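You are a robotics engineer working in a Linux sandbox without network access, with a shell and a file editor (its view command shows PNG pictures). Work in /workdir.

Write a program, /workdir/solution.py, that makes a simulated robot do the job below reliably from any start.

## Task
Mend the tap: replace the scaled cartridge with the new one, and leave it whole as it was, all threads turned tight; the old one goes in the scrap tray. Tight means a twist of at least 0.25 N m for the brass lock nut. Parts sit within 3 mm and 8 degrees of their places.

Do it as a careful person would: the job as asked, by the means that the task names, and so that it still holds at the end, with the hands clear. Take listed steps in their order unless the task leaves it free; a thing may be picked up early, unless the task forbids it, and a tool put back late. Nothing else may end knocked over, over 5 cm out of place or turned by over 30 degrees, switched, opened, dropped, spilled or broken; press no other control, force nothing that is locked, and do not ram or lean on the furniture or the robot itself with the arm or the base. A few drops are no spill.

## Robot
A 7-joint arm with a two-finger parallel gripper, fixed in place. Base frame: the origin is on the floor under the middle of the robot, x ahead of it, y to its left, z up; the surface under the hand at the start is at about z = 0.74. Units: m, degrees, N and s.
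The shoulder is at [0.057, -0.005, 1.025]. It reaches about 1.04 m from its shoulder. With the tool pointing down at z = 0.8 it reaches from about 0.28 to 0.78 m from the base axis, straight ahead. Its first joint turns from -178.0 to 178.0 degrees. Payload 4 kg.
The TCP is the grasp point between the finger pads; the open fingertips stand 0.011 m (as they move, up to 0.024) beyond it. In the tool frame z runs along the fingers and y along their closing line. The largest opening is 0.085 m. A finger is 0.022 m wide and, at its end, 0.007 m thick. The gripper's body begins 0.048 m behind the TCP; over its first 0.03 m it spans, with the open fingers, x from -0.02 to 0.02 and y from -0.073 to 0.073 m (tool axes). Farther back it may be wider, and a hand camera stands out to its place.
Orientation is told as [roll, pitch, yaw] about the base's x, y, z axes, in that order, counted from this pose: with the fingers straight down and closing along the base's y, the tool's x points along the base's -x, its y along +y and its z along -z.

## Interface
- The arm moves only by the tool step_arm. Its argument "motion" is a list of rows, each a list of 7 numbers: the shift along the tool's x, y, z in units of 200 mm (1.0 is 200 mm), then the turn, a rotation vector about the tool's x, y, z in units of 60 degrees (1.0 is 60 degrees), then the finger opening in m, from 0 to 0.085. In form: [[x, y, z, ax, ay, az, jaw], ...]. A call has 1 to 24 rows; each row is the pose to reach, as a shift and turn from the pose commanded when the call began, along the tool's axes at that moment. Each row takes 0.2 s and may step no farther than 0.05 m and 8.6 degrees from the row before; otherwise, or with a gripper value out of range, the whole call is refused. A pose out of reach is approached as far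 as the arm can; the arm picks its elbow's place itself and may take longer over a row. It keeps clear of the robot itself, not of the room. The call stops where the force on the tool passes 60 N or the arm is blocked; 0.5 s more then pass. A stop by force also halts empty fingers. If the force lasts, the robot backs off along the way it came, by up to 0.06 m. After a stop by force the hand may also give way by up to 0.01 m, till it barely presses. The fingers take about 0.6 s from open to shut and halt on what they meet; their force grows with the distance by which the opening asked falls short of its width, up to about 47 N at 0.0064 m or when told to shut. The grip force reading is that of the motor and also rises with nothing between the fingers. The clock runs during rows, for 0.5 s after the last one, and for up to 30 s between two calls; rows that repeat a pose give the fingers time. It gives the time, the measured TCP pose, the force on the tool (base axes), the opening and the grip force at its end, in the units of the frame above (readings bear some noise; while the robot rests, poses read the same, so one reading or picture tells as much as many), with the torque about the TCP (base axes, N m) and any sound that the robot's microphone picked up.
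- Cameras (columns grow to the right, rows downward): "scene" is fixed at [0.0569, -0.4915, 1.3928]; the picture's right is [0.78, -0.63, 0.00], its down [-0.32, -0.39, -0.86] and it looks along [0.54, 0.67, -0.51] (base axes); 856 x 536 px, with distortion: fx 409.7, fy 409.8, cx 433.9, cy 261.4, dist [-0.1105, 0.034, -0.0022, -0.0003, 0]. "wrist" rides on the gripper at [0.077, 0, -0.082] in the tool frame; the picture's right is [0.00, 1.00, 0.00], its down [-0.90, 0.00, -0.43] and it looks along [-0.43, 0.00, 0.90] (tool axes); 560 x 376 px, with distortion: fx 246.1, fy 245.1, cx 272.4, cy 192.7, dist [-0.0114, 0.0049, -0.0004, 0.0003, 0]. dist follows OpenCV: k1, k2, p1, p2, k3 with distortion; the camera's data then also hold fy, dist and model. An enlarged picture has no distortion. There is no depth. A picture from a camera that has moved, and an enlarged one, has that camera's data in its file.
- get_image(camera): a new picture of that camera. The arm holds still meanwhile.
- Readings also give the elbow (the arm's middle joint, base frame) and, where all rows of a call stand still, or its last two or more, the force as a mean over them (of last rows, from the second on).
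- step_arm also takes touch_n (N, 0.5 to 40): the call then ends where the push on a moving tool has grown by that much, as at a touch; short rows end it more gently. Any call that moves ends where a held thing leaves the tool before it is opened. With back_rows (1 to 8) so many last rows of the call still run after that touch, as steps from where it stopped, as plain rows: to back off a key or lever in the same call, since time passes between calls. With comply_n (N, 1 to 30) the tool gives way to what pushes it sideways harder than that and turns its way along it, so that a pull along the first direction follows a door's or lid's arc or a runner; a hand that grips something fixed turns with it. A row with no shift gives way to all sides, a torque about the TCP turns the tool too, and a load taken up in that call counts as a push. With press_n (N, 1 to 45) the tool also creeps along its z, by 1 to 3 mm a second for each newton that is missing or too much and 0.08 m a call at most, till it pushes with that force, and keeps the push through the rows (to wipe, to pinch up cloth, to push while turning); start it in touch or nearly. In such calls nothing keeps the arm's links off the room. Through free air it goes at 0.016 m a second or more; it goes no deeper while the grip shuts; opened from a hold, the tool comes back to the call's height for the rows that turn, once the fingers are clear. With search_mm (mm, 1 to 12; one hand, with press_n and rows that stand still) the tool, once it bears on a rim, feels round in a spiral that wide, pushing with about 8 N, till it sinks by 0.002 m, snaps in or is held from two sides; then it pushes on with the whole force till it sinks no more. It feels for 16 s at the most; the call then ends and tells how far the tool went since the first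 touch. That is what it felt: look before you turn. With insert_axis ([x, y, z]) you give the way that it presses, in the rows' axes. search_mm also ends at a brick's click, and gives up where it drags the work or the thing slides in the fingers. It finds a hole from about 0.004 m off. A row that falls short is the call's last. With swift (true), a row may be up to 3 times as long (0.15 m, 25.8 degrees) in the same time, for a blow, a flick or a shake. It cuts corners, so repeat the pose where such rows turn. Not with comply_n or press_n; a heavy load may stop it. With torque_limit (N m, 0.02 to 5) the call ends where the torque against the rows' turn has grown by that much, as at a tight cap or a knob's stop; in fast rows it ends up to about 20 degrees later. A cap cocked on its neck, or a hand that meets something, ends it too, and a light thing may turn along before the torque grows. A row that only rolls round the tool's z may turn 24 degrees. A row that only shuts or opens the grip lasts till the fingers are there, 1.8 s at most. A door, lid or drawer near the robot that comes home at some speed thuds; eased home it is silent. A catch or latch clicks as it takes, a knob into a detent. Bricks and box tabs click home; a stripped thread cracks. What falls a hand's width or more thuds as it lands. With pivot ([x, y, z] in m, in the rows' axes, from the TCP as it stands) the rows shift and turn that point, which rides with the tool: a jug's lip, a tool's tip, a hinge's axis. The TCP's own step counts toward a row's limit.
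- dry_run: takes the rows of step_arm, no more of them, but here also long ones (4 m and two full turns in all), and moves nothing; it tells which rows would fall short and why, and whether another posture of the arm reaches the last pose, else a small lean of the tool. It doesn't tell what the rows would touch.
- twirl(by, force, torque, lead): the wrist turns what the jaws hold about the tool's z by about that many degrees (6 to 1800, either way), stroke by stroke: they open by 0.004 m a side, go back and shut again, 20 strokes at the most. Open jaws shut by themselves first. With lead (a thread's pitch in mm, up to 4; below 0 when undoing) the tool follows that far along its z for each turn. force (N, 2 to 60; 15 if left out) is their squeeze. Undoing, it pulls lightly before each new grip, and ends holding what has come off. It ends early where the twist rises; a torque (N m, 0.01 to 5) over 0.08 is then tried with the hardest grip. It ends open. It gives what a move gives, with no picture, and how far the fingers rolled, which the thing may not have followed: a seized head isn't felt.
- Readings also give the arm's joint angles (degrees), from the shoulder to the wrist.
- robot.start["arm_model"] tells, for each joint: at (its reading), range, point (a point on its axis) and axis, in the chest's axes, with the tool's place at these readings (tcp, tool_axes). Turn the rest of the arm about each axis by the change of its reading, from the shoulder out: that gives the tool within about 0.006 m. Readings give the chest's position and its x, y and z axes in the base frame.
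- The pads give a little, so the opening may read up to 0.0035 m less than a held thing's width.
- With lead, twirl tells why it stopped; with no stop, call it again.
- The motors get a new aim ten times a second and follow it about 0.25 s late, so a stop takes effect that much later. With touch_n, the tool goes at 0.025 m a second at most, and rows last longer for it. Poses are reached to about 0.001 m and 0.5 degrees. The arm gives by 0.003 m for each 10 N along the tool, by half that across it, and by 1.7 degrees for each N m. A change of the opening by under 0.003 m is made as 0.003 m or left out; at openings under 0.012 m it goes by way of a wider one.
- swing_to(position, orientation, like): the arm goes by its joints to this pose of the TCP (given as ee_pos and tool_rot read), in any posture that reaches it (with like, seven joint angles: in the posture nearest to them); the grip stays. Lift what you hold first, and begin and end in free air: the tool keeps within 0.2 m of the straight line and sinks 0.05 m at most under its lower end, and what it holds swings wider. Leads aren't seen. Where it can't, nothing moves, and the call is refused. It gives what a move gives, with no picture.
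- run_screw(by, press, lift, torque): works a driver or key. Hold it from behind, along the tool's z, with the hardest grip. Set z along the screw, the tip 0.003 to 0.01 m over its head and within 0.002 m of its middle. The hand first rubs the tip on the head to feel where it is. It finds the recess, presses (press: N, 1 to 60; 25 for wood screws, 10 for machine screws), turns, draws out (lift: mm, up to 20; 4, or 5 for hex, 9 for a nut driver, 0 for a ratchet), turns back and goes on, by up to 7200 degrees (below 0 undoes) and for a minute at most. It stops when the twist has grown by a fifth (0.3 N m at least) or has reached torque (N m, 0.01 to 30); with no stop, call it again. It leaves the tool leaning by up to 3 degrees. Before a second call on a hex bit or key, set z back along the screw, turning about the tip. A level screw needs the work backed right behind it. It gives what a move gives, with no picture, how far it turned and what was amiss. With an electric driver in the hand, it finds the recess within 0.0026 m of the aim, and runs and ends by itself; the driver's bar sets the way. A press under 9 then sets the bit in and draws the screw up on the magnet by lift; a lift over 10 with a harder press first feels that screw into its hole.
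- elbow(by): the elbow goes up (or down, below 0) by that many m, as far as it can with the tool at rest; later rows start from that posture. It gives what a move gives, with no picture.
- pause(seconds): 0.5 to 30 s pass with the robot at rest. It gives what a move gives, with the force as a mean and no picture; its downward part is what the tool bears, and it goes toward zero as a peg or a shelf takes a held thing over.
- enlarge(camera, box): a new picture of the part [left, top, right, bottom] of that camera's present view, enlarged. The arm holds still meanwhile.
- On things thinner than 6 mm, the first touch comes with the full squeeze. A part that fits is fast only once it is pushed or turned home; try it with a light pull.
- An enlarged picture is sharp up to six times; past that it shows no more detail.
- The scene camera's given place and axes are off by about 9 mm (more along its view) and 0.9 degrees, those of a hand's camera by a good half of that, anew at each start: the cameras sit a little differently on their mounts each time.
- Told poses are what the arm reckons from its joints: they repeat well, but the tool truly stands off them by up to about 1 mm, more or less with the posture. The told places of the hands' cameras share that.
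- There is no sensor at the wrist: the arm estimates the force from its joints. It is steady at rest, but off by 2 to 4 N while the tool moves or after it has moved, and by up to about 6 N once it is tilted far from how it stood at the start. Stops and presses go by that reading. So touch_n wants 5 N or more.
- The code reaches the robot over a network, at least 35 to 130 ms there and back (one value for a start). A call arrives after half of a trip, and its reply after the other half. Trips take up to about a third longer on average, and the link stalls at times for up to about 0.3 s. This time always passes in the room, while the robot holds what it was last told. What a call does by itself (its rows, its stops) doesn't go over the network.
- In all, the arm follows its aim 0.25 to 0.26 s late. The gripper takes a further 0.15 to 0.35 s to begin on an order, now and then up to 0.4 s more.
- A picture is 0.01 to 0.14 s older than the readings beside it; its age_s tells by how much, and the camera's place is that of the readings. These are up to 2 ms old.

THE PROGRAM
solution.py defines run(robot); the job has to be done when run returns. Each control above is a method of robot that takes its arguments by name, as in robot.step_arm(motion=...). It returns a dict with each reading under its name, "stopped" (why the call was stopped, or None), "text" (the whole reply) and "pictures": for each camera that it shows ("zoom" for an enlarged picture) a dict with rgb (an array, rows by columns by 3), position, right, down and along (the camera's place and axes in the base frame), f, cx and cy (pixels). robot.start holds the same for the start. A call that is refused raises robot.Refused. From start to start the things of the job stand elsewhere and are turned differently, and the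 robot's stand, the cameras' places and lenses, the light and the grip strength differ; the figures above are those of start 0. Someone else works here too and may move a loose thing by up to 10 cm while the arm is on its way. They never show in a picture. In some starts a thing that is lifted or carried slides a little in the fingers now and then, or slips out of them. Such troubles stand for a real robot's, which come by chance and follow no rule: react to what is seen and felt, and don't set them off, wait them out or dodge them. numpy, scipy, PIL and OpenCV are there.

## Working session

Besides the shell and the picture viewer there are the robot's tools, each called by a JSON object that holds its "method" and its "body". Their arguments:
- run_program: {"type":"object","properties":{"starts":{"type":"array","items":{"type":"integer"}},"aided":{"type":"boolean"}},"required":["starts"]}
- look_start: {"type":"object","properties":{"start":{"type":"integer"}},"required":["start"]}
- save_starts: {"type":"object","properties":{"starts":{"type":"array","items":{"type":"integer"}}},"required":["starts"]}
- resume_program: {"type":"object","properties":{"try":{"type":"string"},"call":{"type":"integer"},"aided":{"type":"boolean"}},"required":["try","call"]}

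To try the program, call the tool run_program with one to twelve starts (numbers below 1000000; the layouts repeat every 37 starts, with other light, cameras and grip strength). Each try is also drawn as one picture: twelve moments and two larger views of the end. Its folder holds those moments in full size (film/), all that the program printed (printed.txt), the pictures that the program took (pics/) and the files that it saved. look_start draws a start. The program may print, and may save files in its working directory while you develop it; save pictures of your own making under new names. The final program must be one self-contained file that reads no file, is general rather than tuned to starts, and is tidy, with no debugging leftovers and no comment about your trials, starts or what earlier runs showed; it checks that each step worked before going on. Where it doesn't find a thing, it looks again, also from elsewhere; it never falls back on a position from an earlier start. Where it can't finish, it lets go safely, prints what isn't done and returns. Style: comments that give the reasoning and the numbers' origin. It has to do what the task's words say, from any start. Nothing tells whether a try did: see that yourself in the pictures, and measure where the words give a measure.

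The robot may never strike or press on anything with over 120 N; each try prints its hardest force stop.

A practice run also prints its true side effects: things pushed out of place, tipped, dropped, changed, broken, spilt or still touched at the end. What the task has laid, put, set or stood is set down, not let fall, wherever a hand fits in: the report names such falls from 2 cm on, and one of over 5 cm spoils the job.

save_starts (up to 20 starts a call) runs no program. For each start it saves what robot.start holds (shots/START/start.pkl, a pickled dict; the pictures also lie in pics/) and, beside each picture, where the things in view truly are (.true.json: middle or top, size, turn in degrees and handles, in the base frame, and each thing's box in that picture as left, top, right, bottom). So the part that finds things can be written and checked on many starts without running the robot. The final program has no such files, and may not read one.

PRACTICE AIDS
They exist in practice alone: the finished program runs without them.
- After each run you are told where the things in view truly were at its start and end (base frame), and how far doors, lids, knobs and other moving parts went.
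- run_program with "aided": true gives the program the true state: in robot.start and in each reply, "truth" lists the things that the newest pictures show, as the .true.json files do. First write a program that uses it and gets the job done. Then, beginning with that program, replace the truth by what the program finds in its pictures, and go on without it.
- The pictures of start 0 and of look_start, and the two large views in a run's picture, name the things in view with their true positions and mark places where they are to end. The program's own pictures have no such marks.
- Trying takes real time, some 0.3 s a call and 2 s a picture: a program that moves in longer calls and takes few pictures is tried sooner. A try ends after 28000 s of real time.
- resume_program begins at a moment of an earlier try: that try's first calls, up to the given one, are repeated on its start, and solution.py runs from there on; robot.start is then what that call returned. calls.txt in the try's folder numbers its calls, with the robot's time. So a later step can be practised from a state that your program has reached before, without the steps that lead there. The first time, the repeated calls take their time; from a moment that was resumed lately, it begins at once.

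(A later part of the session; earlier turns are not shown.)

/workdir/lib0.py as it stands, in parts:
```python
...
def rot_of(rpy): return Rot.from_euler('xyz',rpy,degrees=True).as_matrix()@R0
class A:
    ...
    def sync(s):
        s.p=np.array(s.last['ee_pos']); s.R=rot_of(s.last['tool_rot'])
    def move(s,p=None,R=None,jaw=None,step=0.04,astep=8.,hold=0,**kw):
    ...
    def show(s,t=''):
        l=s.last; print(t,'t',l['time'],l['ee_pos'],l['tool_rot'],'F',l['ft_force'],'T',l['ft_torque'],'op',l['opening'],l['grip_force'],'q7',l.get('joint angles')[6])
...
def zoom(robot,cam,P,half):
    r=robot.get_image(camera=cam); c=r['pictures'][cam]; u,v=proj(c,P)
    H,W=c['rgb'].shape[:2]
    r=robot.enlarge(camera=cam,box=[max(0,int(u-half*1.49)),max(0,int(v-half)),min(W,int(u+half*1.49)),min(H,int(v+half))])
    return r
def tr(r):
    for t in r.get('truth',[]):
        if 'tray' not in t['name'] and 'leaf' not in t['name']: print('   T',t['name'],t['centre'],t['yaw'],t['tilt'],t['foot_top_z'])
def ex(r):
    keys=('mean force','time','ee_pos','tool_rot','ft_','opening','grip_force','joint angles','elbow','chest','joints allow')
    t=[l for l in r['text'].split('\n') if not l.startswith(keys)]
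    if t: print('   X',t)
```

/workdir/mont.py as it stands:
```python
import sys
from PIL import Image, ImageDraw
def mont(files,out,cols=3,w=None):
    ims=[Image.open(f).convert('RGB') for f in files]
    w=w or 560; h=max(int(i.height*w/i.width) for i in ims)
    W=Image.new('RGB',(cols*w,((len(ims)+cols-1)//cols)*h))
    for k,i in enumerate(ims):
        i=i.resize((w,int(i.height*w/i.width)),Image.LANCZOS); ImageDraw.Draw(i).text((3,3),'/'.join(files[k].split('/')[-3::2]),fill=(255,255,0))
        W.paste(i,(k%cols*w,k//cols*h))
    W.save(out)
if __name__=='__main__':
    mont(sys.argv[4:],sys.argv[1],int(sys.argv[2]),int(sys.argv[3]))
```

View /workdir/pics/a.png

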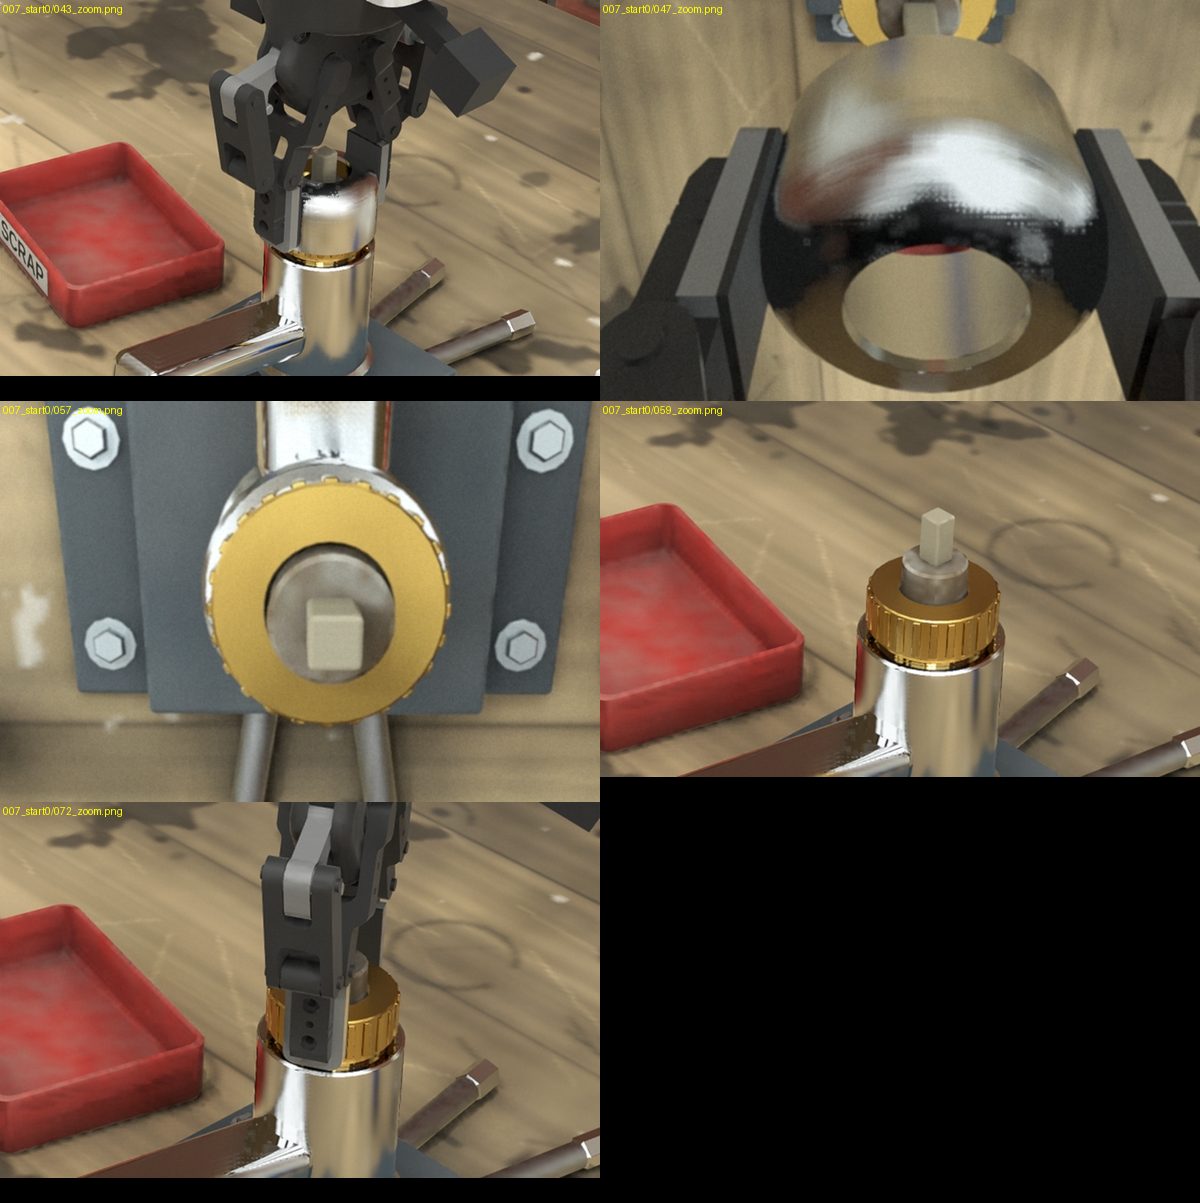

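```bash
cd /workdir; cat lib0.py > solution.py; cat >> solution.py <<'E'
def run(robot):
    a=A(robot); a.jaw=0
    T=np.array([0.65,0.05,0])
    Z=np.array([0,0,1.])
    for i in range(8):
        a.last=robot.twirl(by=-360,force=40,lead=-1.5); a.sync(); a.show('twirl'); ex(a.last)
        r=robot.get_image(camera='scene'); print([ (t['centre'],t['yaw'],t['foot_top_z']) for t in r['truth'] if 'nut' in t['name']])
        if a.last['grip_force']>5: break
    zoom(robot,'scene',T+Z*0.86,30)
    a.move(T+Z*0.96,step=0.01); a.show(); ex(a.last)
    zoom(robot,'wrist',a.p,80)
    zoom(robot,'scene',T+Z*0.86,30)
    P=np.array([0.45,0.05,0])
    a.move(P+Z*0.96,rot_of([0,0,90])); a.move(P+Z*0.78); a.move(P+Z*0.755,step=0.002,touch_n=6); a.show('down'); ex(a.last)
    a.move(jaw=0.08); a.show()
    a.move(P+Z*0.96)
    a.move(T+Z*0.96+[0.05,0,0],rot_of([0,0,0]))
    tr(zoom(robot,'wrist',T+Z*0.87,60))
    a.move(T+Z*0.96)
    a.move(T+Z*0.884,jaw=0.05,step=0.02); a.show('at cart')
    a.move(jaw=0); a.show('grip'); ex(a.last)
    zoom(robot,'scene',T+Z*0.86,30)
    for i in range(1,8):
        a.move(T+Z*(0.884+0.004*i),hold=1); a.show('pull'); ex(a.last)
    a.move(T+Z*0.97,step=0.01); a.show(); ex(a.last)
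    tr(zoom(robot,'scene',T+Z*0.89,50))
    zoom(robot,'wrist',a.p,80)
    P=np.array([0.655,0.228,0])
    a.move(P+Z*0.97); a.move(P+Z*0.82); a.move(P+Z*0.79,step=0.002,touch_n=6); a.show('down'); ex(a.last)
    a.move(jaw=0.05); a.show()
    a.move(P+Z*0.96)
    a.move(T+Z*0.96+[0.05,0,0],rot_of([0,0,0]))
    tr(zoom(robot,'wrist',T+Z*0.86,60))
    zoom(robot,'scene',T+Z*0.86,30)
E
```

```text
(no output)
```

{"method": "resume_program", "body": {"try": "007_start0", "call": 66, "aided": true}}

```text
start 0: the program ran to its end; ended at 513 s after 58 calls; force stops 0; side effects: none; picture: runs/008_start0/film.png
truly, at the start (base frame, m): new cartridge middle [0.712, -0.084, 0.775], turned 90.0 degrees; chrome dome shroud middle [0.65, 0.05, 0.861], turned -90.0 degrees; chrome mixer lever middle [0.613, 0.05, 0.897], turned -90.0 degrees; scrap tray top [0.655, 0.228, 0.744], turned -104.0 degrees
truly, at the end (base frame, m): new cartridge middle [0.712, -0.084, 0.775], turned 90.0 degrees; brass lock nut middle [0.454, 0.049, 0.771], turned -72.0 degrees; chrome dome shroud middle [0.501, 0.201, 0.756], turned -90.0 degrees; chrome mixer lever middle [0.463, -0.151, 0.756], turned -90.0 degrees; scaled cartridge middle [0.454, 0.051, 0.775], turned -169.0 degrees; scrap tray top [0.655, 0.228, 0.744], turned -104.0 degrees; scrap tray middle [0.655, 0.228, 0.755], turned -104.0 degrees; mixer tap leaflet middle [0.903, -0.266, 0.873], turned -94.0 degrees
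9.9] F [-0.1, 3.5, 0.9] T [-0.35, 0.03, -0.03] op 0.0808 0.0 q7 -80.6
   T new cartridge [0.712, -0.084, 0.775] 90.0 0 [0.74, 0.811]
   T brass lock nut [0.454, 0.049, 0.771] -72.0 0 [0.763, 0.78]
   T chrome dome shroud [0.501, 0.201, 0.756] -90.0 0 [0.74, 0.772]
   T chrome mixer lever [0.463, -0.151, 0.756] -90.0 0 [0.74, 0.771]
   T scaled cartridge [0.454, 0.051, 0.775] -169.0 0 [0.74, 0.811]
at cart t 488.9 [0.6497, 0.051, 0.8828] [-0.1, -0.1, 0.0] F [-0.8, 2.8, -0.3] T [-0.3, -0.02, 0.0] op 0.0496 0.0 q7 -165.0
grip t 490.3 [0.6496, 0.051, 0.8838] [-0.1, -0.1, 0.0] F [-1.6, 1.3, -0.1] T [-0.09, -0.15, -0.02] op 0.0 35.8 q7 -165.1
pull t 491.4 [0.6497, 0.0508, 0.888] [-0.1, -0.1, 0.0] F [1.1, 2.3, -1.8] T [-0.2, 0.14, -0.04] op 0.0 35.4 q7 -165.2
pull t 492.4 [0.6503, 0.05, 0.8921] [-0.1, -0.1, 0.0] F [-1.2, 3.3, 1.4] T [-0.45, -0.19, -0.02] op 0.0 35.4 q7 -165.3
pull t 493.4 [0.65, 0.0503, 0.8959] [-0.1, -0.1, 0.0] F [-1.5, 1.8, 1.3] T [-0.26, -0.16, -0.08] op 0.0 35.5 q7 -165.4
pull t 494.4 [0.6498, 0.0505, 0.9002] [-0.1, -0.1, 0.0] F [-2.9, 1.9, 0.9] T [-0.24, -0.28, -0.08] op 0.0 35.3 q7 -165.6
pull t 495.4 [0.6496, 0.0508, 0.904] [-0.1, -0.1, 0.0] F [-1.3, 2.7, -0.3] T [-0.44, -0.1, -0.15] op 0.0 35.2 q7 -165.7
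pull t 496.4 [0.6496, 0.0509, 0.9077] [-0.1, -0.1, 0.0] F [0.3, 2.1, -0.2] T [-0.28, 0.14, -0.11] op 0.0 35.5 q7 -165.8
pull t 497.4 [0.6495, 0.0506, 0.9121] [-0.1, -0.1, 0.0] F [-1.3, 1.9, -2.0] T [-0.21, -0.08, -0.07] op 0.0 35.3 q7 -166.0
 t 499.2 [0.6501, 0.0504, 0.9701] [-0.1, -0.1, 0.0] F [-1.8, 0.5, 0.7] T [0.08, -0.21, -0.03] op 0.0 35.6 q7 -168.0
   T new cartridge [0.712, -0.084, 0.775] 90.0 0 [0.74, 0.811]
   T brass lock nut [0.454, 0.049, 0.771] -72.0 0 [0.763, 0.78]
   T chrome dome shroud [0.501, 0.201, 0.756] -90.0 0 [0.74, 0.772]
   T chrome mixer lever [0.463, -0.151, 0.756] -90.0 0 [0.74, 0.771]
   T scaled cartridge [0.454, 0.051, 0.775] -169.0 0 [0.74, 0.811]
down t 506.6 [0.6548, 0.2284, 0.7896] [-0.1, -0.1, 0.0] F [-1.2, 0.4, 0.7] T [-0.01, -0.14, 0.04] op 0.0 35.6 q7 -167.0
 t 507.9 [0.6547, 0.2283, 0.7895] [-0.1, -0.1, 0.0] F [-1.4, 0.3, 0.9] T [-0.01, -0.18, 0.04] op 0.0496 0.1 q7 -167.0
   T new cartridge [0.712, -0.084, 0.775] 90.0 0 [0.74, 0.811]
   T brass lock nut [0.454, 0.049, 0.771] -72.0 0 [0.763, 0.78]
   T chrome dome shroud [0.501, 0.201, 0.756] -90.0 0 [0.74, 0.772]
   T chrome mixer lever [0.463, -0.151, 0.756] -90.0 0 [0.74, 0.771]
   T scaled cartridge [0.454, 0.051, 0.775] -169.0 0 [0.74, 0.811]
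```

```bash
cd /workdir; d=$(ls -d runs/* | tail -1); echo $d; cat $d/printed.txt | cut -c1-260 | head -30; python3 mont.py pics/a.png 3 560 $(ls $d/pics/*zoom.png | tail -n 9)
```

```text
runs/008_start0
twirl t 115.5 [0.6501, 0.0504, 0.8728] [-1.1, -0.2, -89.9] F [-0.8, 0.8, -0.2] T [-0.16, -0.16, 0.03] op 0.0712 0.1 q7 72.8
   X ['fingers rolled: -360.0', 'strokes: 4']
[([0.65, 0.05, 0.859], 90.0, [0.85, 0.867])]
twirl t 155.3 [0.65, 0.0506, 0.8746] [-0.9, -0.8, -90.0] F [-1.0, 3.1, 1.1] T [-0.35, -0.06, 0.06] op 0.0712 0.1 q7 73.6
   X ['fingers rolled: -360.0', 'strokes: 4']
[([0.65, 0.05, 0.86], 90.0, [0.852, 0.869])]
twirl t 210.7 [0.6506, 0.0502, 0.8761] [0.5, -1.6, 173.5] F [-1.1, 2.7, -1.0] T [-0.36, -0.08, -0.01] op 0.072 0.0 q7 -9.9
   X ['fingers rolled: -325.0', 'strokes: 6', 'stopped: it turns too hard, or the strokes slip, at about 1.10 N m']
[([0.65, 0.05, 0.861], 8.0, [0.852, 0.869])]
twirl t 224.3 [0.6501, 0.0502, 0.8766] [-0.1, -1.5, -164.9] F [-1.0, 2.5, -0.5] T [-0.3, -0.05, -0.09] op 0.0728 0.0 q7 9.1
   X ['fingers rolled: -22.0', 'strokes: 2', 'stopped: it turns too hard, or the strokes slip, at about 1.10 N m']
[([0.65, 0.05, 0.861], 8.0, [0.852, 0.869])]
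twirl t 284.0 [0.6505, 0.0502, 0.877] [0.6, -1.4, 157.9] F [-1.9, 2.3, 0.3] T [-0.25, -0.34, 0.08] op 0.0728 0.0 q7 -23.3
   X ['fingers rolled: -242.0', 'strokes: 7', 'stopped: it turns too hard, or the strokes slip, at about 1.10 N m']
[([0.65, 0.05, 0.861], 9.0, [0.852, 0.869])]
twirl t 347.8 [0.6498, 0.0502, 0.8788] [-0.4, -1.4, -168.6] F [-0.1, 1.0, -1.7] T [-0.15, 0.11, -0.01] op 0.0724 0.1 q7 6.3
   X ['fingers rolled: -327.0', 'strokes: 7']
[([0.65, 0.05, 0.861], 12.0, [0.852, 0.869])]
twirl t 411.5 [0.6495, 0.0502, 0.88] [-0.2, -1.9, -168.4] F [1.4, 2.2, 1.1] T [-0.16, 0.34, -0.04] op 0.0712 0.0 q7 6.3
   X ['fingers rolled: -298.0', 'strokes: 7']
[([0.65, 0.05, 0.861], 12.0, [0.852, 0.869])]
twirl t 471.7 [0.6503, 0.0498, 0.8811] [-0.4, -1.9, 173.8] F [0.1, 2.5, -0.9] T [-0.32, 0.11, 0.04] op 0.072 0.2 q7 -8.8
   X ['fingers rolled: -223.0', 'strokes: 7', 'stopped: it turns too hard, or the strokes slip, at about 1.06 N m']
[([0.65, 0.05, 0.861], 8.0, [0.852, 0.869])]
 t 474.4 [0.6499, 0.0506, 0.9604] [-0.4, -2.0, 173.7] F [0.6, 1.2, -2.9] T [-0.09, 0.25, -0.14] op 0.0236 46.2 q7 -9.3
STOP stopped in row 2: the force on the tool changed by as much as was asked; the commanded pose now lies on the row's line, as far along as the tool got
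down t 480.2 [0.4545, 0.0502, 0.8038] [0.0, -0.1, 89.9] F [0.8, 1.8, 1.6] T [-0.16, 0.28, -0.06] op 0.0236 46.3 q7 -80.6
   X ["stopped in row 2: the force on the tool changed by as much as was asked; the commanded pose now lies on the row's line, as far along as the tool got"]
 t 482.0 [0.4548, 0.0501, 0.8034] [0.0, 0.0, 89.9] F [-0.1, 3.5, 0.9] T [-0.35, 0.03, -0.03] op 0.0808 0.0 q7 -80.6
   T new cartridge [0.712, -0.084, 0.775] 90.0 0 [0.74, 0.811]
```

View /workdir/pics/a.png

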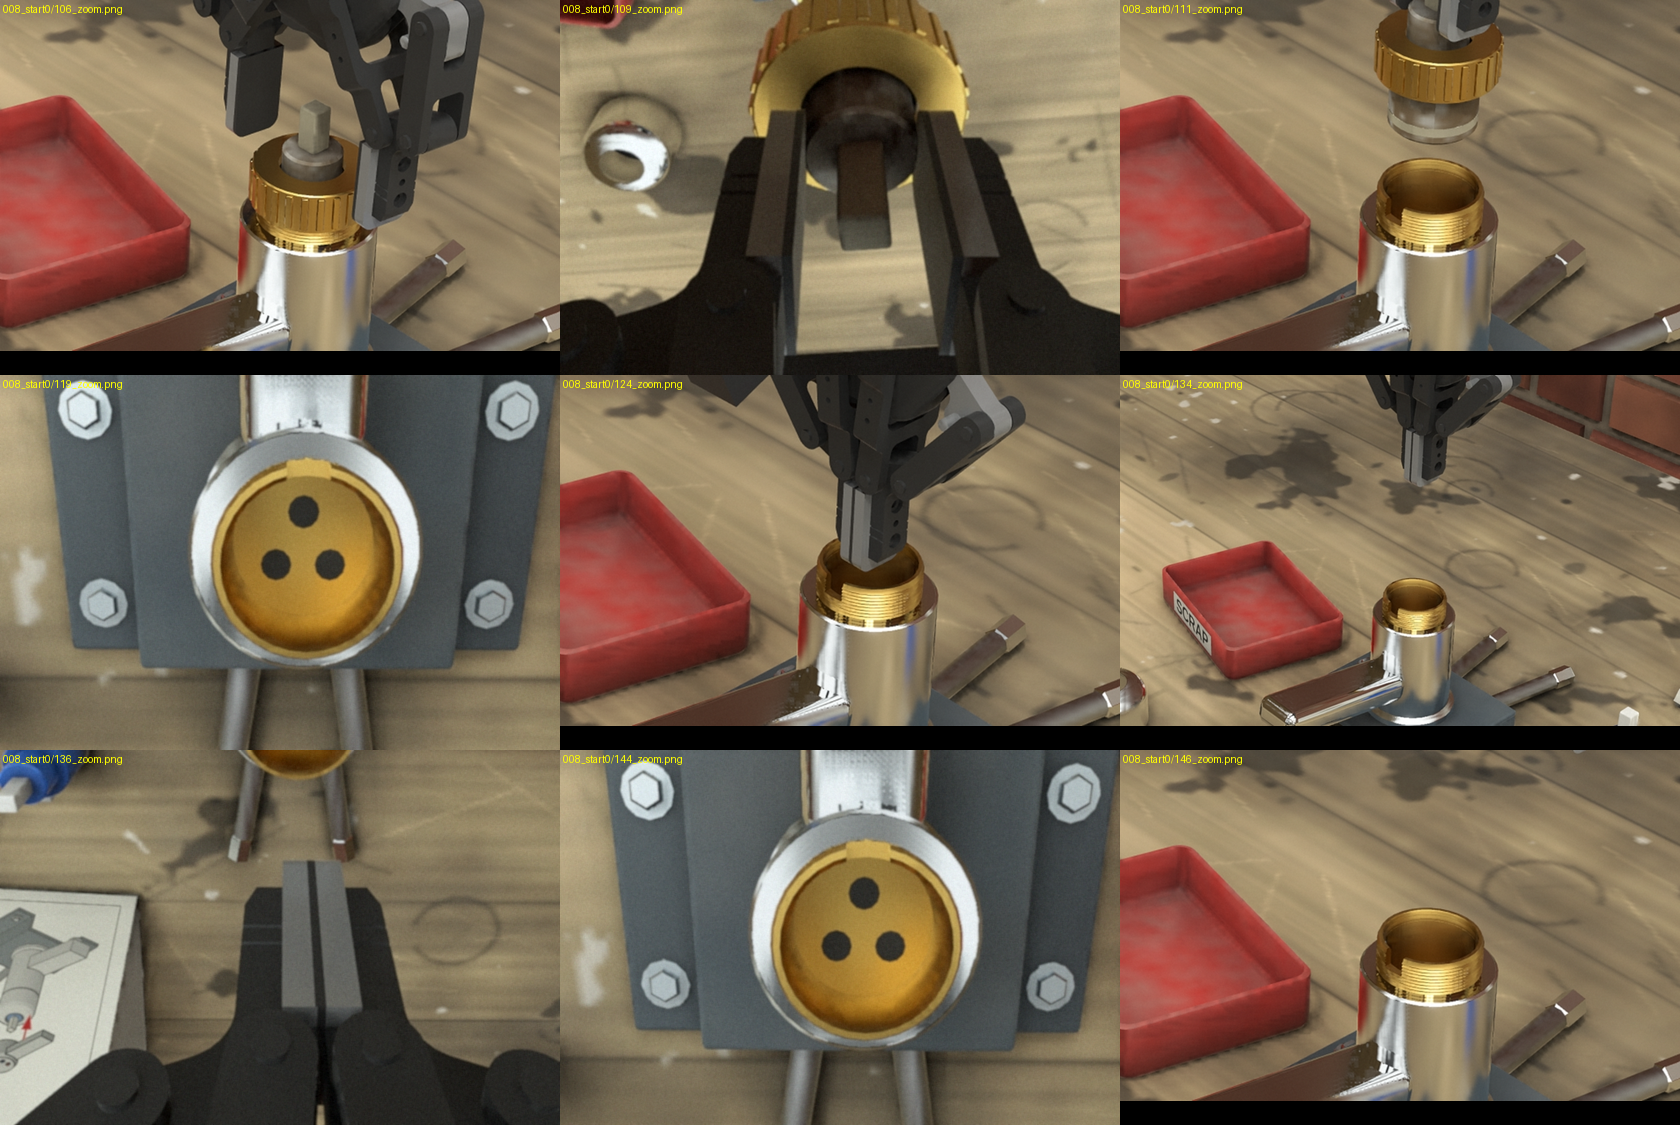

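```bash
cd /workdir; cat lib0.py > solution.py; cat >> solution.py <<'E'
def nut(robot):
    r=robot.get_image(camera='scene'); print('      ',[ (t['centre'],t['yaw'],t['tilt'],t['foot_top_z']) for t in r['truth'] if 'nut' in t['name']])
def run(robot):
    a=A(robot); a.jaw=0
    T=np.array([0.65,0.05,0])
    Z=np.array([0,0,1.])
    y=270; z=0.8716
    for k in range(4):
        a.move(jaw=0.06); 
        a.move(T+Z*z,rot_of([0,0,y-150]));y-=150
        a.move(T+Z*z,rot_of([0,0,y-150]));y-=150
        if k==0: 
            a.move(T+Z*z,rot_of([0,0,y+30]));y+=30
        a.move(jaw=0); a.show('grip')
        n=(2 if k<2 else 10) 
        for i in range(n):
            d=(300 if k else 270)/n
            y+=d if k else d; z+=0.0015*d/360
            a.move(T+Z*(z+0.002),rot_of([0,0,y])); a.show('turn'); ex(a.last)
            nut(robot)
            if a.last['stopped']: return
        if k==0:
            y+=30;a.move(T+Z*(z+0.002),rot_of([0,0,y]))
    for i in range(1,6):
        a.move(T+Z*(z+0.002+0.002*i));a.show('pull'); ex(a.last)
    nut(robot)
E
```

```text
(no output)
```

{"method": "resume_program", "body": {"try": "007_start0", "call": 66, "aided": true}}

```text
start 0: the program ran to its end; ended at 181 s after 72 calls; force stops 0; side effects: tap nut is still touched; picture: runs/009_start0/film.png
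truly, at the start (base frame, m): new cartridge middle [0.712, -0.084, 0.775], turned 90.0 degrees; chrome dome shroud middle [0.65, 0.05, 0.861], turned -90.0 degrees; chrome mixer lever middle [0.613, 0.05, 0.897], turned -90.0 degrees; scrap tray top [0.655, 0.228, 0.744], turned -104.0 degrees
truly, at the end (base frame, m): new cartridge middle [0.712, -0.084, 0.775], turned 90.0 degrees; brass lock nut middle [0.65, 0.05, 0.874], turned -150.0 degrees; chrome dome shroud middle [0.501, 0.201, 0.756], turned -90.0 degrees; chrome mixer lever middle [0.463, -0.151, 0.756], turned -90.0 degrees; scaled cartridge middle [0.648, 0.05, 0.86], turned -90.0 degrees; scrap tray top [0.655, 0.228, 0.744], turned -104.0 degrees; scrap tray middle [0.655, 0.228, 0.755], turned -104.0 degrees; mixer tap leaflet middle [0.903, -0.266, 0.873], turned -94.0 degrees
[1.2, 2.7, -0.4] T [0.08, -0.02, -0.03] op 0.048 46.3 q7 -146.0
turn t 163.6 [0.6502, 0.0501, 0.8753] [-0.1, 0.1, 30.3] F [0.4, 6.3, -0.6] T [-0.48, -0.07, -0.05] op 0.048 46.5 q7 -116.5
       [([0.65, 0.05, 0.863], -60.0, 1, [0.854, 0.872])]
turn t 165.2 [0.6499, 0.0503, 0.8751] [0.1, 0.0, 60.3] F [0.9, 3.9, -0.2] T [-0.07, -0.37, 0.02] op 0.048 46.7 q7 -87.3
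       [([0.65, 0.05, 0.863], -30.0, 0, [0.854, 0.872])]
turn t 166.7 [0.6501, 0.0503, 0.8753] [0.3, 0.2, 90.0] F [1.1, 5.9, -0.4] T [-0.28, 0.1, 0.01] op 0.048 46.1 q7 -58.9
       [([0.65, 0.05, 0.863], 0.0, 0, [0.854, 0.872])]
turn t 168.2 [0.6498, 0.0499, 0.8761] [0.1, 0.0, 120.1] F [-1.2, 3.9, -2.1] T [-0.2, -0.23, -0.06] op 0.048 45.5 q7 -30.0
       [([0.65, 0.05, 0.864], 30.0, 0, [0.855, 0.873])]
turn t 169.7 [0.6495, 0.0497, 0.8764] [0.1, 0.0, 150.1] F [1.3, 4.8, -2.1] T [-0.14, 0.07, 0.04] op 0.048 46.6 q7 -1.5
       [([0.65, 0.05, 0.864], 60.0, 0, [0.855, 0.873])]
turn t 171.2 [0.6498, 0.0496, 0.8763] [0.0, 0.0, 180.0] F [-2.1, 4.2, -0.6] T [-0.33, -0.29, 0.0] op 0.048 46.3 q7 26.5
       [([0.65, 0.05, 0.864], 90.0, 0, [0.855, 0.873])]
turn t 172.7 [0.6498, 0.0498, 0.876] [0.2, -0.2, -149.9] F [-1.2, 2.9, -1.3] T [-0.33, -0.16, 0.02] op 0.048 46.1 q7 54.2
       [([0.65, 0.05, 0.864], 120.0, 0, [0.855, 0.872])]
turn t 174.1 [0.6498, 0.0498, 0.8764] [0.2, -0.2, -119.9] F [-1.8, 2.3, -1.0] T [-0.2, -0.24, -0.15] op 0.048 46.7 q7 81.7
       [([0.65, 0.05, 0.864], 150.0, 0, [0.856, 0.873])]
turn t 175.6 [0.6497, 0.0496, 0.8764] [0.1, 0.0, -90.0] F [0.8, 3.8, -1.7] T [-0.16, 0.02, 0.0] op 0.048 46.3 q7 109.2
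       [([0.65, 0.05, 0.864], 180.0, 0, [0.856, 0.873])]
turn t 177.1 [0.6497, 0.0498, 0.8766] [0.0, -0.1, -59.7] F [-0.2, 2.5, -0.9] T [-0.13, 0.07, 0.07] op 0.048 46.2 q7 136.2
       [([0.65, 0.05, 0.864], -150.0, 0, [0.856, 0.873])]
pull t 178.0 [0.65, 0.0497, 0.8788] [0.1, -0.1, -59.9] F [-2.0, 0.4, -1.8] T [0.13, -0.11, 0.02] op 0.048 46.5 q7 136.0
pull t 178.8 [0.6499, 0.0497, 0.8808] [0.1, -0.1, -59.8] F [-1.1, 0.8, -3.0] T [0.07, 0.07, 0.03] op 0.048 46.5 q7 135.9
pull t 179.6 [0.6493, 0.0494, 0.8826] [0.1, -0.1, -59.9] F [-1.1, 2.5, -1.3] T [-0.27, 0.03, 0.03] op 0.048 46.8 q7 135.9
pull t 180.3 [0.6495, 0.0494, 0.8849] [0.1, -0.1, -59.9] F [-0.6, 0.8, -0.6] T [-0.04, 0.1, 0.04] op 0.048 46.7 q7 135.8
pull t 181.1 [0.6496, 0.0495, 0.8866] [0.1, -0.1, -59.9] F [0.1, 2.1, -1.5] T [-0.1, 0.18, 0.01] op 0.048 46.2 q7 135.7
       [([0.65, 0.05, 0.874], -150.0, 0, [0.866, 0.883])]
```

```bash
cd /workdir; d=$(ls -d runs/* | tail -1); echo $d; cat $d/printed.txt | cut -c1-260 | head -30
```

```text
runs/009_start0
grip t 92.3 [0.6502, 0.0505, 0.8706] [0.1, -0.1, 0.0] F [0.6, 5.0, 1.4] T [-0.18, -0.19, -0.03] op 0.048 46.8 q7 -146.0
turn t 96.3 [0.6497, 0.0503, 0.8714] [0.1, -0.1, 135.1] F [0.6, 5.9, -1.8] T [-0.1, -0.07, -0.01] op 0.048 46.7 q7 -16.1
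       [([0.65, 0.05, 0.858], -135.0, 0, [0.849, 0.866])]
turn t 100.4 [0.6499, 0.0499, 0.8719] [0.0, -0.1, -89.6] F [3.7, 5.0, -4.1] T [-0.23, 0.41, 0.05] op 0.048 46.3 q7 108.8
       [([0.65, 0.05, 0.858], 0.0, 0, [0.85, 0.867])]
grip t 114.3 [0.6496, 0.0503, 0.8721] [-0.2, -0.1, 0.3] F [-1.8, 3.8, 2.0] T [0.0, -0.24, -0.08] op 0.0488 46.7 q7 -145.8
turn t 118.7 [0.6501, 0.0501, 0.8726] [0.0, -0.1, 150.2] F [-0.5, 6.3, -1.1] T [-0.45, -0.38, -0.04] op 0.0488 47.1 q7 -1.6
       [([0.65, 0.05, 0.859], 180.0, 0, [0.851, 0.868])]
turn t 123.2 [0.6497, 0.0502, 0.8732] [0.0, 0.1, -59.9] F [-1.7, 5.7, -3.6] T [-0.13, -0.37, 0.05] op 0.0488 46.8 q7 135.6
       [([0.65, 0.05, 0.86], -30.0, 0, [0.851, 0.868])]
grip t 135.0 [0.6494, 0.0504, 0.873] [-0.1, -0.1, 0.2] F [-1.6, 6.2, -0.8] T [-0.52, -0.22, -0.05] op 0.0488 46.9 q7 -145.9
turn t 136.4 [0.6494, 0.0502, 0.8731] [-0.1, -0.1, 30.2] F [-0.2, 5.9, -1.4] T [-0.27, 0.01, 0.1] op 0.0488 46.2 q7 -116.5
       [([0.65, 0.05, 0.86], 0.0, 0, [0.851, 0.868])]
turn t 137.8 [0.6496, 0.0501, 0.8733] [-0.1, 0.1, 60.1] F [2.7, 5.1, -2.6] T [-0.24, 0.18, -0.06] op 0.0488 46.9 q7 -87.5
       [([0.65, 0.05, 0.86], 30.0, 0, [0.851, 0.868])]
turn t 139.6 [0.6497, 0.0501, 0.8734] [-0.2, 0.1, 90.1] F [1.3, 4.1, -2.2] T [-0.11, -0.12, -0.16] op 0.0488 47.0 q7 -58.5
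       [([0.65, 0.05, 0.86], 60.0, 0, [0.852, 0.869])]
turn t 141.0 [0.6499, 0.0501, 0.8735] [-0.2, 0.2, 119.9] F [-0.3, 5.5, -0.2] T [-0.27, -0.36, -0.03] op 0.0488 46.9 q7 -30.1
       [([0.65, 0.05, 0.86], 90.0, 0, [0.852, 0.869])]
turn t 142.5 [0.6501, 0.05, 0.8736] [-0.1, 0.2, 150.1] F [0.2, 6.5, -3.7] T [-0.13, -0.36, -0.07] op 0.0488 46.9 q7 -1.5
       [([0.65, 0.05, 0.86], 120.0, 0, [0.852, 0.869])]
turn t 144.0 [0.6502, 0.0501, 0.8738] [-0.1, 0.1, -179.8] F [0.6, 3.2, -2.3] T [0.17, -0.29, -0.06] op 0.0488 47.2 q7 26.6
       [([0.65, 0.05, 0.86], 150.0, 0, [0.852, 0.869])]
turn t 145.8 [0.6502, 0.0503, 0.8739] [-0.1, 0.0, -149.6] F [1.7, 5.1, -3.8] T [-0.27, -0.14, 0.03] op 0.0488 46.9 q7 54.5
       [([0.65, 0.05, 0.861], -180.0, 0, [0.852, 0.869])]
turn t 147.3 [0.6501, 0.0504, 0.874] [-0.1, 0.1, -120.0] F [-1.8, 6.4, -2.1] T [-0.34, -0.27, -0.11] op 0.0488 46.3 q7 81.6
       [([0.65, 0.05, 0.861], -150.0, 0, [0.852, 0.869])]
turn t 148.8 [0.6499, 0.0505, 0.8741] [-0.1, 0.1, -89.9] F [0.2, 8.1, -1.8] T [-0.46, 0.0, -0.17] op 0.0488 46.8 q7 108.8
       [([0.65, 0.05, 0.861], -120.0, 0, [0.852, 0.869])]
turn t 150.3 [0.6499, 0.0499, 0.8747] [-0.1, 0.2, -59.9] F [-0.4, 3.9, -2.5] T [0.02, -0.05, 0.07] op 0.0488 46.4 q7 135.8
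```

```bash
cd /workdir; ls -ld --time-style=full-iso runs/* shots/0 shots/36 | cut -c30-; ls -l --time-style=full-iso runs/009_start0 | cut -c30-;  tail -n +30 runs/009_start0/printed.txt | head -5
```

```text
 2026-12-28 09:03:50.564273038 +0000 runs/002_start1
 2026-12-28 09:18:57.120232326 +0000 runs/004_start0
 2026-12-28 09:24:23.872217652 +0000 runs/005_start0
 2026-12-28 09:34:41.640189909 +0000 runs/006_start0
 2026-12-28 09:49:17.204150588 +0000 runs/007_start0
 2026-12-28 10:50:30.007985646 +0000 runs/008_start0
 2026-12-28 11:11:16.779929655 +0000 runs/009_start0
 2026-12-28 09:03:27.772274062 +0000 shots/0
 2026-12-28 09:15:59.620240297 +0000 shots/36

739 1970-01-01 00:00:00.000000000 +0000 calls.txt
096 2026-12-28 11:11:16.767929656 +0000 film
926 1970-01-01 00:00:00.000000000 +0000 film.png
096 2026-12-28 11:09:20.733232828 +0000 pics
429 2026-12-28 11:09:20.751934866 +0000 printed.txt
347 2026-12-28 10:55:34.712565687 +0000 solution.py
turn t 150.3 [0.6499, 0.0499, 0.8747] [-0.1, 0.2, -59.9] F [-0.4, 3.9, -2.5] T [0.02, -0.05, 0.07] op 0.0488 46.4 q7 135.8
       [([0.65, 0.05, 0.861], -90.0, 0, [0.853, 0.87])]
grip t 162.2 [0.6498, 0.0502, 0.8735] [-0.1, -0.3, -0.1] F [1.2, 2.7, -0.4] T [0.08, -0.02, -0.03] op 0.048 46.3 q7 -146.0
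turn t 163.6 [0.6502, 0.0501, 0.8753] [-0.1, 0.1, 30.3] F [0.4, 6.3, -0.6] T [-0.48, -0.07, -0.05] op 0.048 46.5 q7 -116.5
       [([0.65, 0.05, 0.863], -60.0, 1, [0.854, 0.872])]
```

```bash
cd /workdir; python3 -c "
from PIL import Image, ImageDraw
import pickle
W=Image.new('RGB',(6*330,7*222))
for s in range(37):
    i=Image.open(f'shots/{s}/pics/000_wrist.png').convert('RGB').resize((330,222),Image.LANCZOS); ImageDraw.Draw(i).text((3,3),str(s),fill=(255,255,0))
    W.paste(i,(s%6*330,s//6*222))
    d=pickle.load(open(f'shots/{s}/start.pkl','rb'))
    if s in(0,3,4,12,21,19,36): print(s,d['tool_rot'],d['joint angles'])
W.save('pics/a.png')
"
```

```text
0 [0.0, 0.0, 0.1] [-31.1, 13.6, 13.1, 70.3, -3.1, 96.5, -136.4]
3 [0.0, -0.1, 0.0] [37.2, 13.5, -2.5, 76.1, 0.6, 90.4, 140.3]
4 [0.0, 0.1, 0.0] [-102.0, 12.1, 22.1, 75.6, -4.5, 93.1, -56.6]
12 [-0.1, 0.1, 0.0] [55.7, 10.8, 0.2, 82.3, 0.0, 87.0, 124.5]
19 [0.0, 0.0, 0.0] [43.9, 14.0, 0.6, 69.7, -0.1, 96.3, 136.8]
21 [0.0, 0.0, 0.0] [-76.6, 9.5, 30.2, 79.3, -4.7, 92.4, -73.9]
36 [0.0, 0.0, 0.1] [-8.1, 30.2, -46.2, 63.7, 21.3, 94.1, 147.7]
```

View /workdir/pics/a.png

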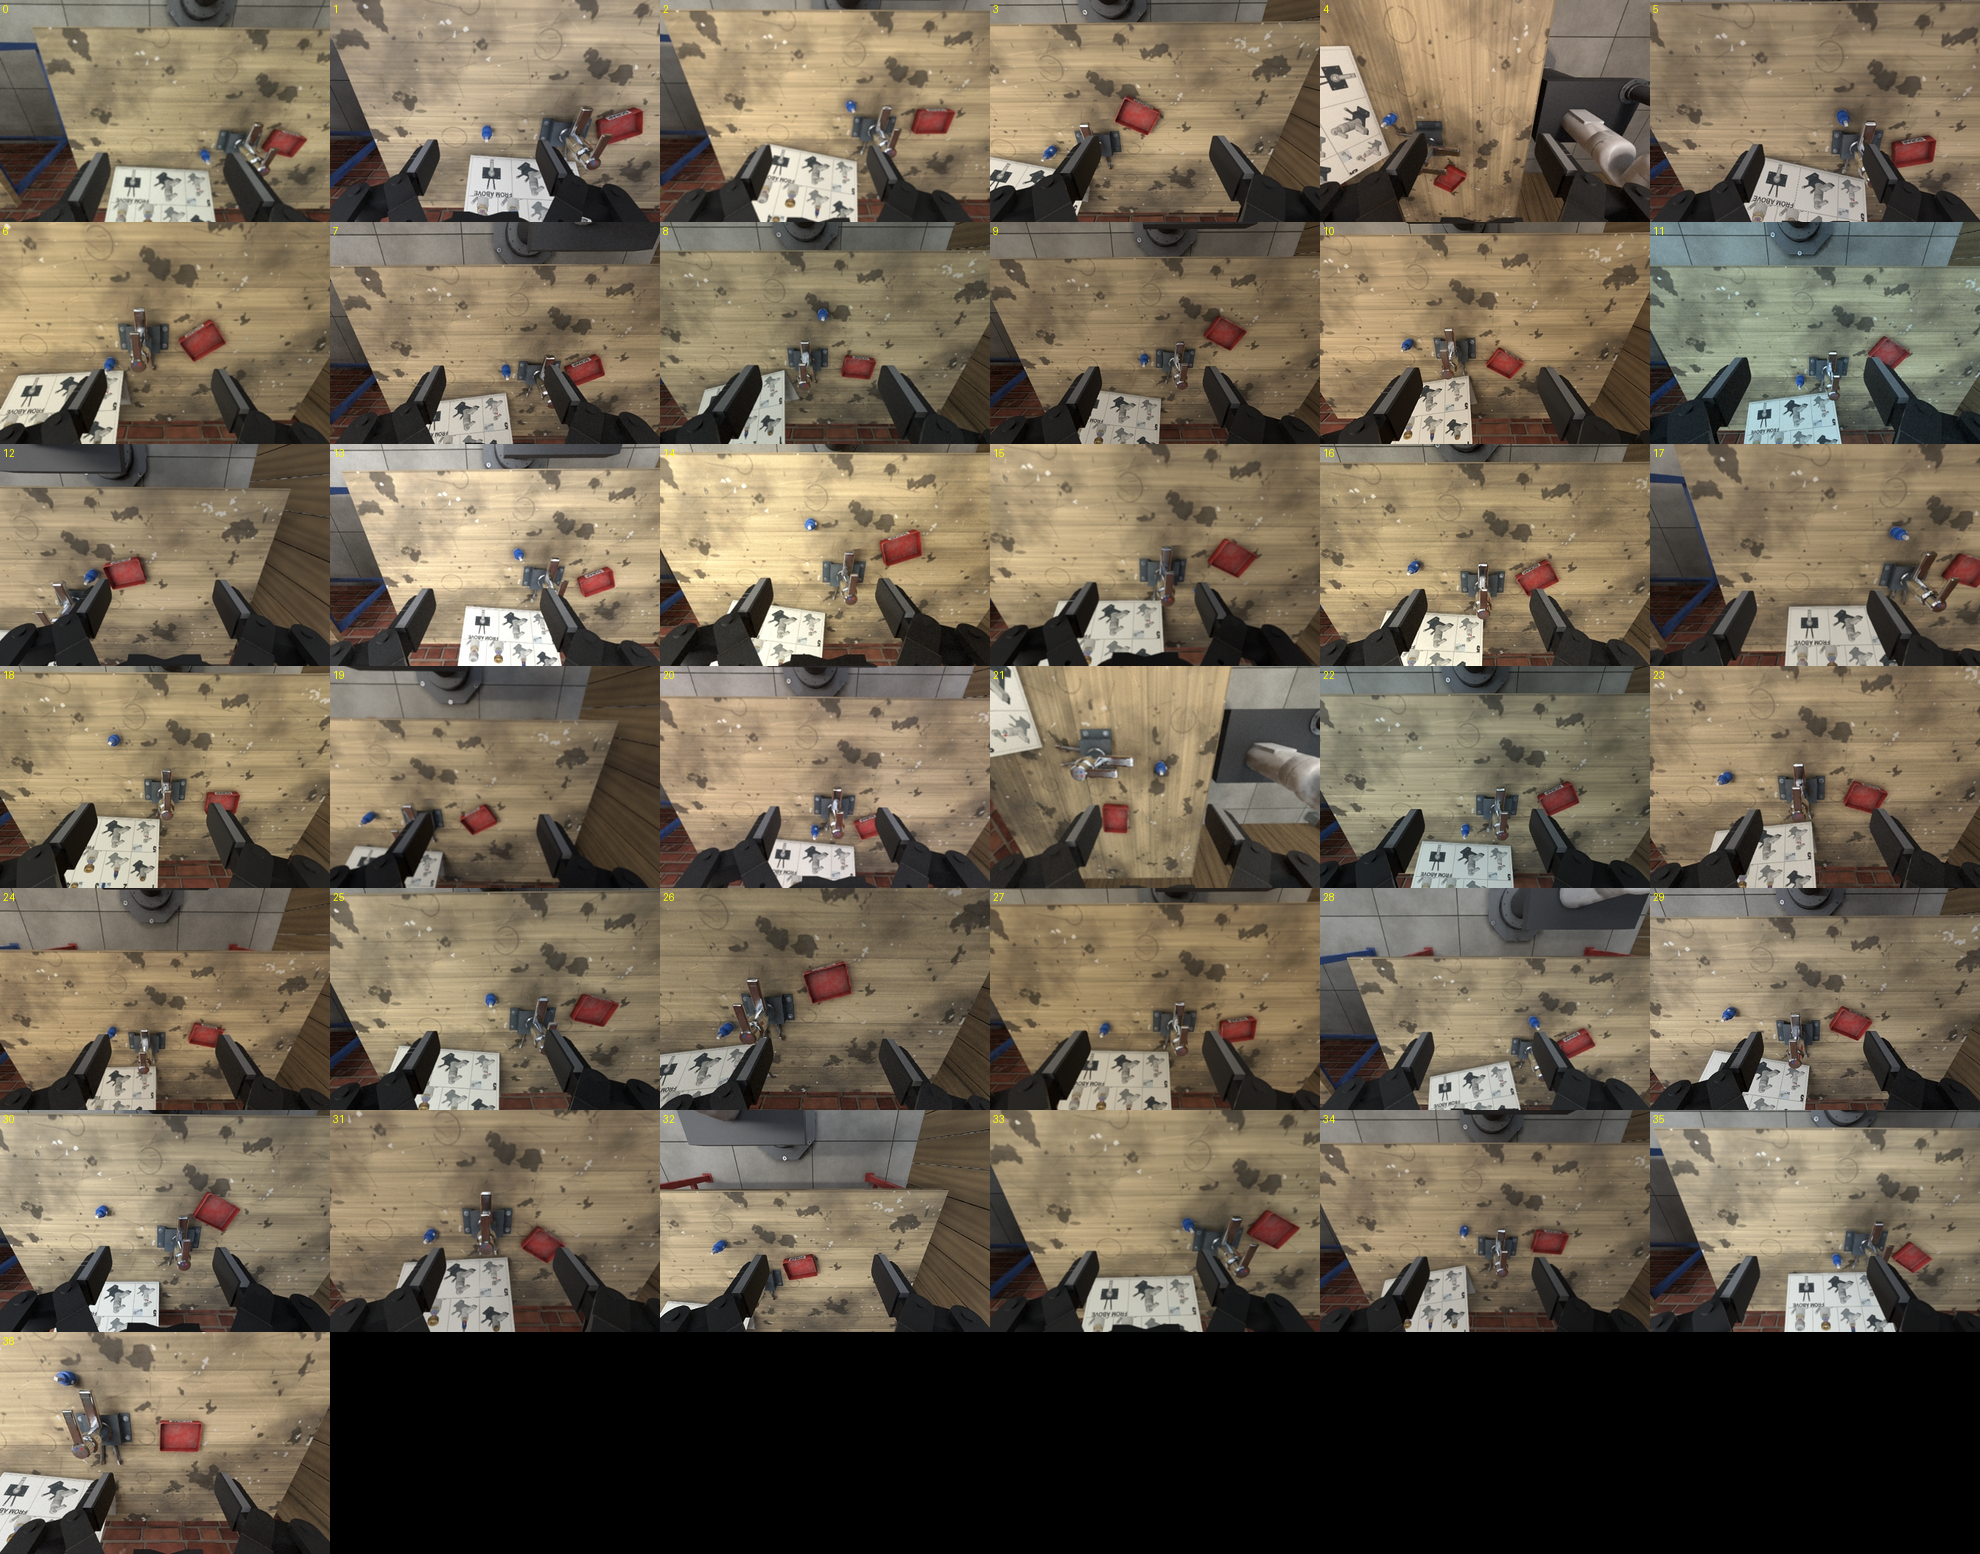

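```bash
cd /workdir; cat > t1.py <<'E'
import pickle,numpy as np
from lib0 import *
np.set_printoptions(precision=3,suppress=True,linewidth=200)
o=[]
for s in range(37):
    d=pickle.load(open(f'shots/{s}/start.pkl','rb')); c=d['pictures']['wrist']; R=rot_of(d['tool_rot'])
    o.append(np.r_[R.T@(c['position']-d['ee_pos']),R.T@c['along'],R.T@c['right'],c['f'],c['cx'],c['cy'],c['dist'][0]])
o=np.array(o); print(o[:8]); print(o.min(0)); print(o.max(0))
E
python3 t1.py; grep -h "joint angles\|q7" runs/009_start0/printed.txt | head -0; cat runs/008_start0/pics/119_zoom.json; cat runs/008_start0/pics/118_wrist.json; ls runs/008_start0/pics | head -20
```

```text
[[  0.077  -0.     -0.081  -0.43   -0.      0.903  -0.001   1.      0.    246.1   272.4   192.7    -0.011]
 [  0.077  -0.     -0.081  -0.431  -0.      0.902   0.001   1.      0.001 246.1   272.4   192.7    -0.011]
 [  0.075  -0.     -0.077  -0.43    0.001   0.903   0.      1.     -0.001 246.1   272.4   192.7    -0.011]
 [  0.077  -0.     -0.081  -0.43   -0.      0.903   0.002   1.      0.001 246.1   272.4   192.7    -0.011]
 [  0.077   0.     -0.081  -0.429   0.      0.903   0.      1.     -0.    246.1   272.4   192.7    -0.011]
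 [  0.077   0.     -0.081  -0.43   -0.002   0.903  -0.      1.      0.002 246.1   272.4   192.7    -0.011]
 [  0.077  -0.     -0.081  -0.431  -0.001   0.902  -0.001   1.      0.001 246.1   272.4   192.7    -0.011]
 [  0.077  -0.     -0.081  -0.43   -0.002   0.903  -0.002   1.      0.001 246.1   272.4   192.7    -0.011]]
[  0.075  -0.     -0.081  -0.432  -0.002   0.902  -0.002   1.     -0.002 246.1   272.4   192.7    -0.011]
[  0.078   0.     -0.077  -0.429   0.002   0.903   0.002   1.      0.002 246.1   272.4   192.7    -0.011]
{"position": [0.6231, 0.0501, 1.0407], "right": [0.0019, 1.0, -0.003], "down": [0.904, -0.0005, 0.4275], "along": [0.4275, -0.0035, -0.904], "f": 764.4, "cx": 279.7, "cy": 411.9, "age_s": 0.105}{"position": [0.623, 0.0501, 1.0404], "right": [0.0033, 1.0, -0.0035], "down": [0.9049, -0.0015, 0.4256], "along": [0.4256, -0.0045, -0.9049], "f": 246.1, "cx": 272.4, "cy": 192.7, "fy": 245.1, "dist": [-0.0114, 0.0049, -0.0004, 0.0003, 0], "model": "radial", "age_s": 0.105}080_scene.json
080_scene.png
083_scene.json
083_scene.png
086_scene.json
086_scene.png
089_scene.json
089_scene.png
092_scene.json
092_scene.png
095_scene.json
095_scene.png
098_scene.json
098_scene.png
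101_scene.json
101_scene.png
104_scene.json
104_scene.png
105_scene.json
105_scene.png
```

```bash
cd /workdir; mkdir -p dev; cat > dev/v0.py <<'E'
import numpy as np, cv2, pickle, json, glob
from PIL import Image
def load(png):
    c=json.load(open(png[:-4]+'.json'))
    for k in('position','right','down','along'): c[k]=np.array(c[k],float)
    c['rgb']=np.array(Image.open(png).convert('RGB')); return c
def project(c,P):
    d=np.asarray(P,float)-c['position']; z=d@c['along']; x=d@c['right']/z; y=d@c['down']/z
    k1,k2,p1,p2,k3=c.get('dist',[0]*5); r2=x*x+y*y; g=1+r2*(k1+r2*(k2+r2*k3))
    return np.stack([c['cx']+c['f']*(x*g+2*p1*x*y+p2*(r2+2*x*x)),c['cy']+c.get('fy',c['f'])*(y*g+p1*(r2+2*y*y)+2*p2*x*y)],-1)
def ortho(c,ctr,half,res,z):
    g=np.arange(-half,half,res); X,Y=np.meshgrid(ctr[0]+g,ctr[1]+g,indexing='ij')
    uv=project(c,np.stack([X,Y,np.full_like(X,z)],-1)).astype(np.float32)
    return cv2.remap(c['rgb'],uv[...,0],uv[...,1],cv2.INTER_LINEAR)
E
python3 - <<'E'
import sys; sys.path.insert(0,'dev')
from v0 import *
print(cv2.__version__)
ims=[]
for s in (0,4,6,8,11,13,22,26,28,32):
    c=pickle.load(open(f'shots/{s}/start.pkl','rb'))['pictures']['wrist']
    T={t['name']:t for cc in('scene','wrist') for t in json.load(open(f'shots/{s}/pics/000_{cc}.true.json'))['things']}
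    o=ortho(c,T['chrome dome shroud']['centre'],0.48,0.0025,0.74)
    L=np.log(cv2.GaussianBlur(c['rgb'],(0,0),1).astype(np.float32)+4)
    m=np.median(L[60:220,120:440].reshape(-1,3),0); print(s,np.exp(m).round())
    L=np.log(cv2.GaussianBlur(o,(0,0),1).astype(np.float32)+4)-m
    a=L[...,0]-L[...,1]; b=L[...,2]-L[...,1]
    v=np.clip(np.dstack([128+a*250,128+L.mean(2)*60,128+b*250]),0,255).astype(np.uint8)
    ims.append(np.vstack([o,v]))
Image.fromarray(np.vstack([np.hstack(ims[:5]),np.hstack(ims[5:])])).save('pics/a.png')
E
```

```text
4.12.0
0 [161. 147. 115.]
4 [177. 149. 117.]
6 [157. 137. 104.]
8 [141. 129. 102.]
11 [140. 150. 131.]
13 [215. 195. 164.]
22 [139. 135. 112.]
26 [120. 105.  84.]
28 [140. 132. 113.]
32 [134. 126. 112.]
```

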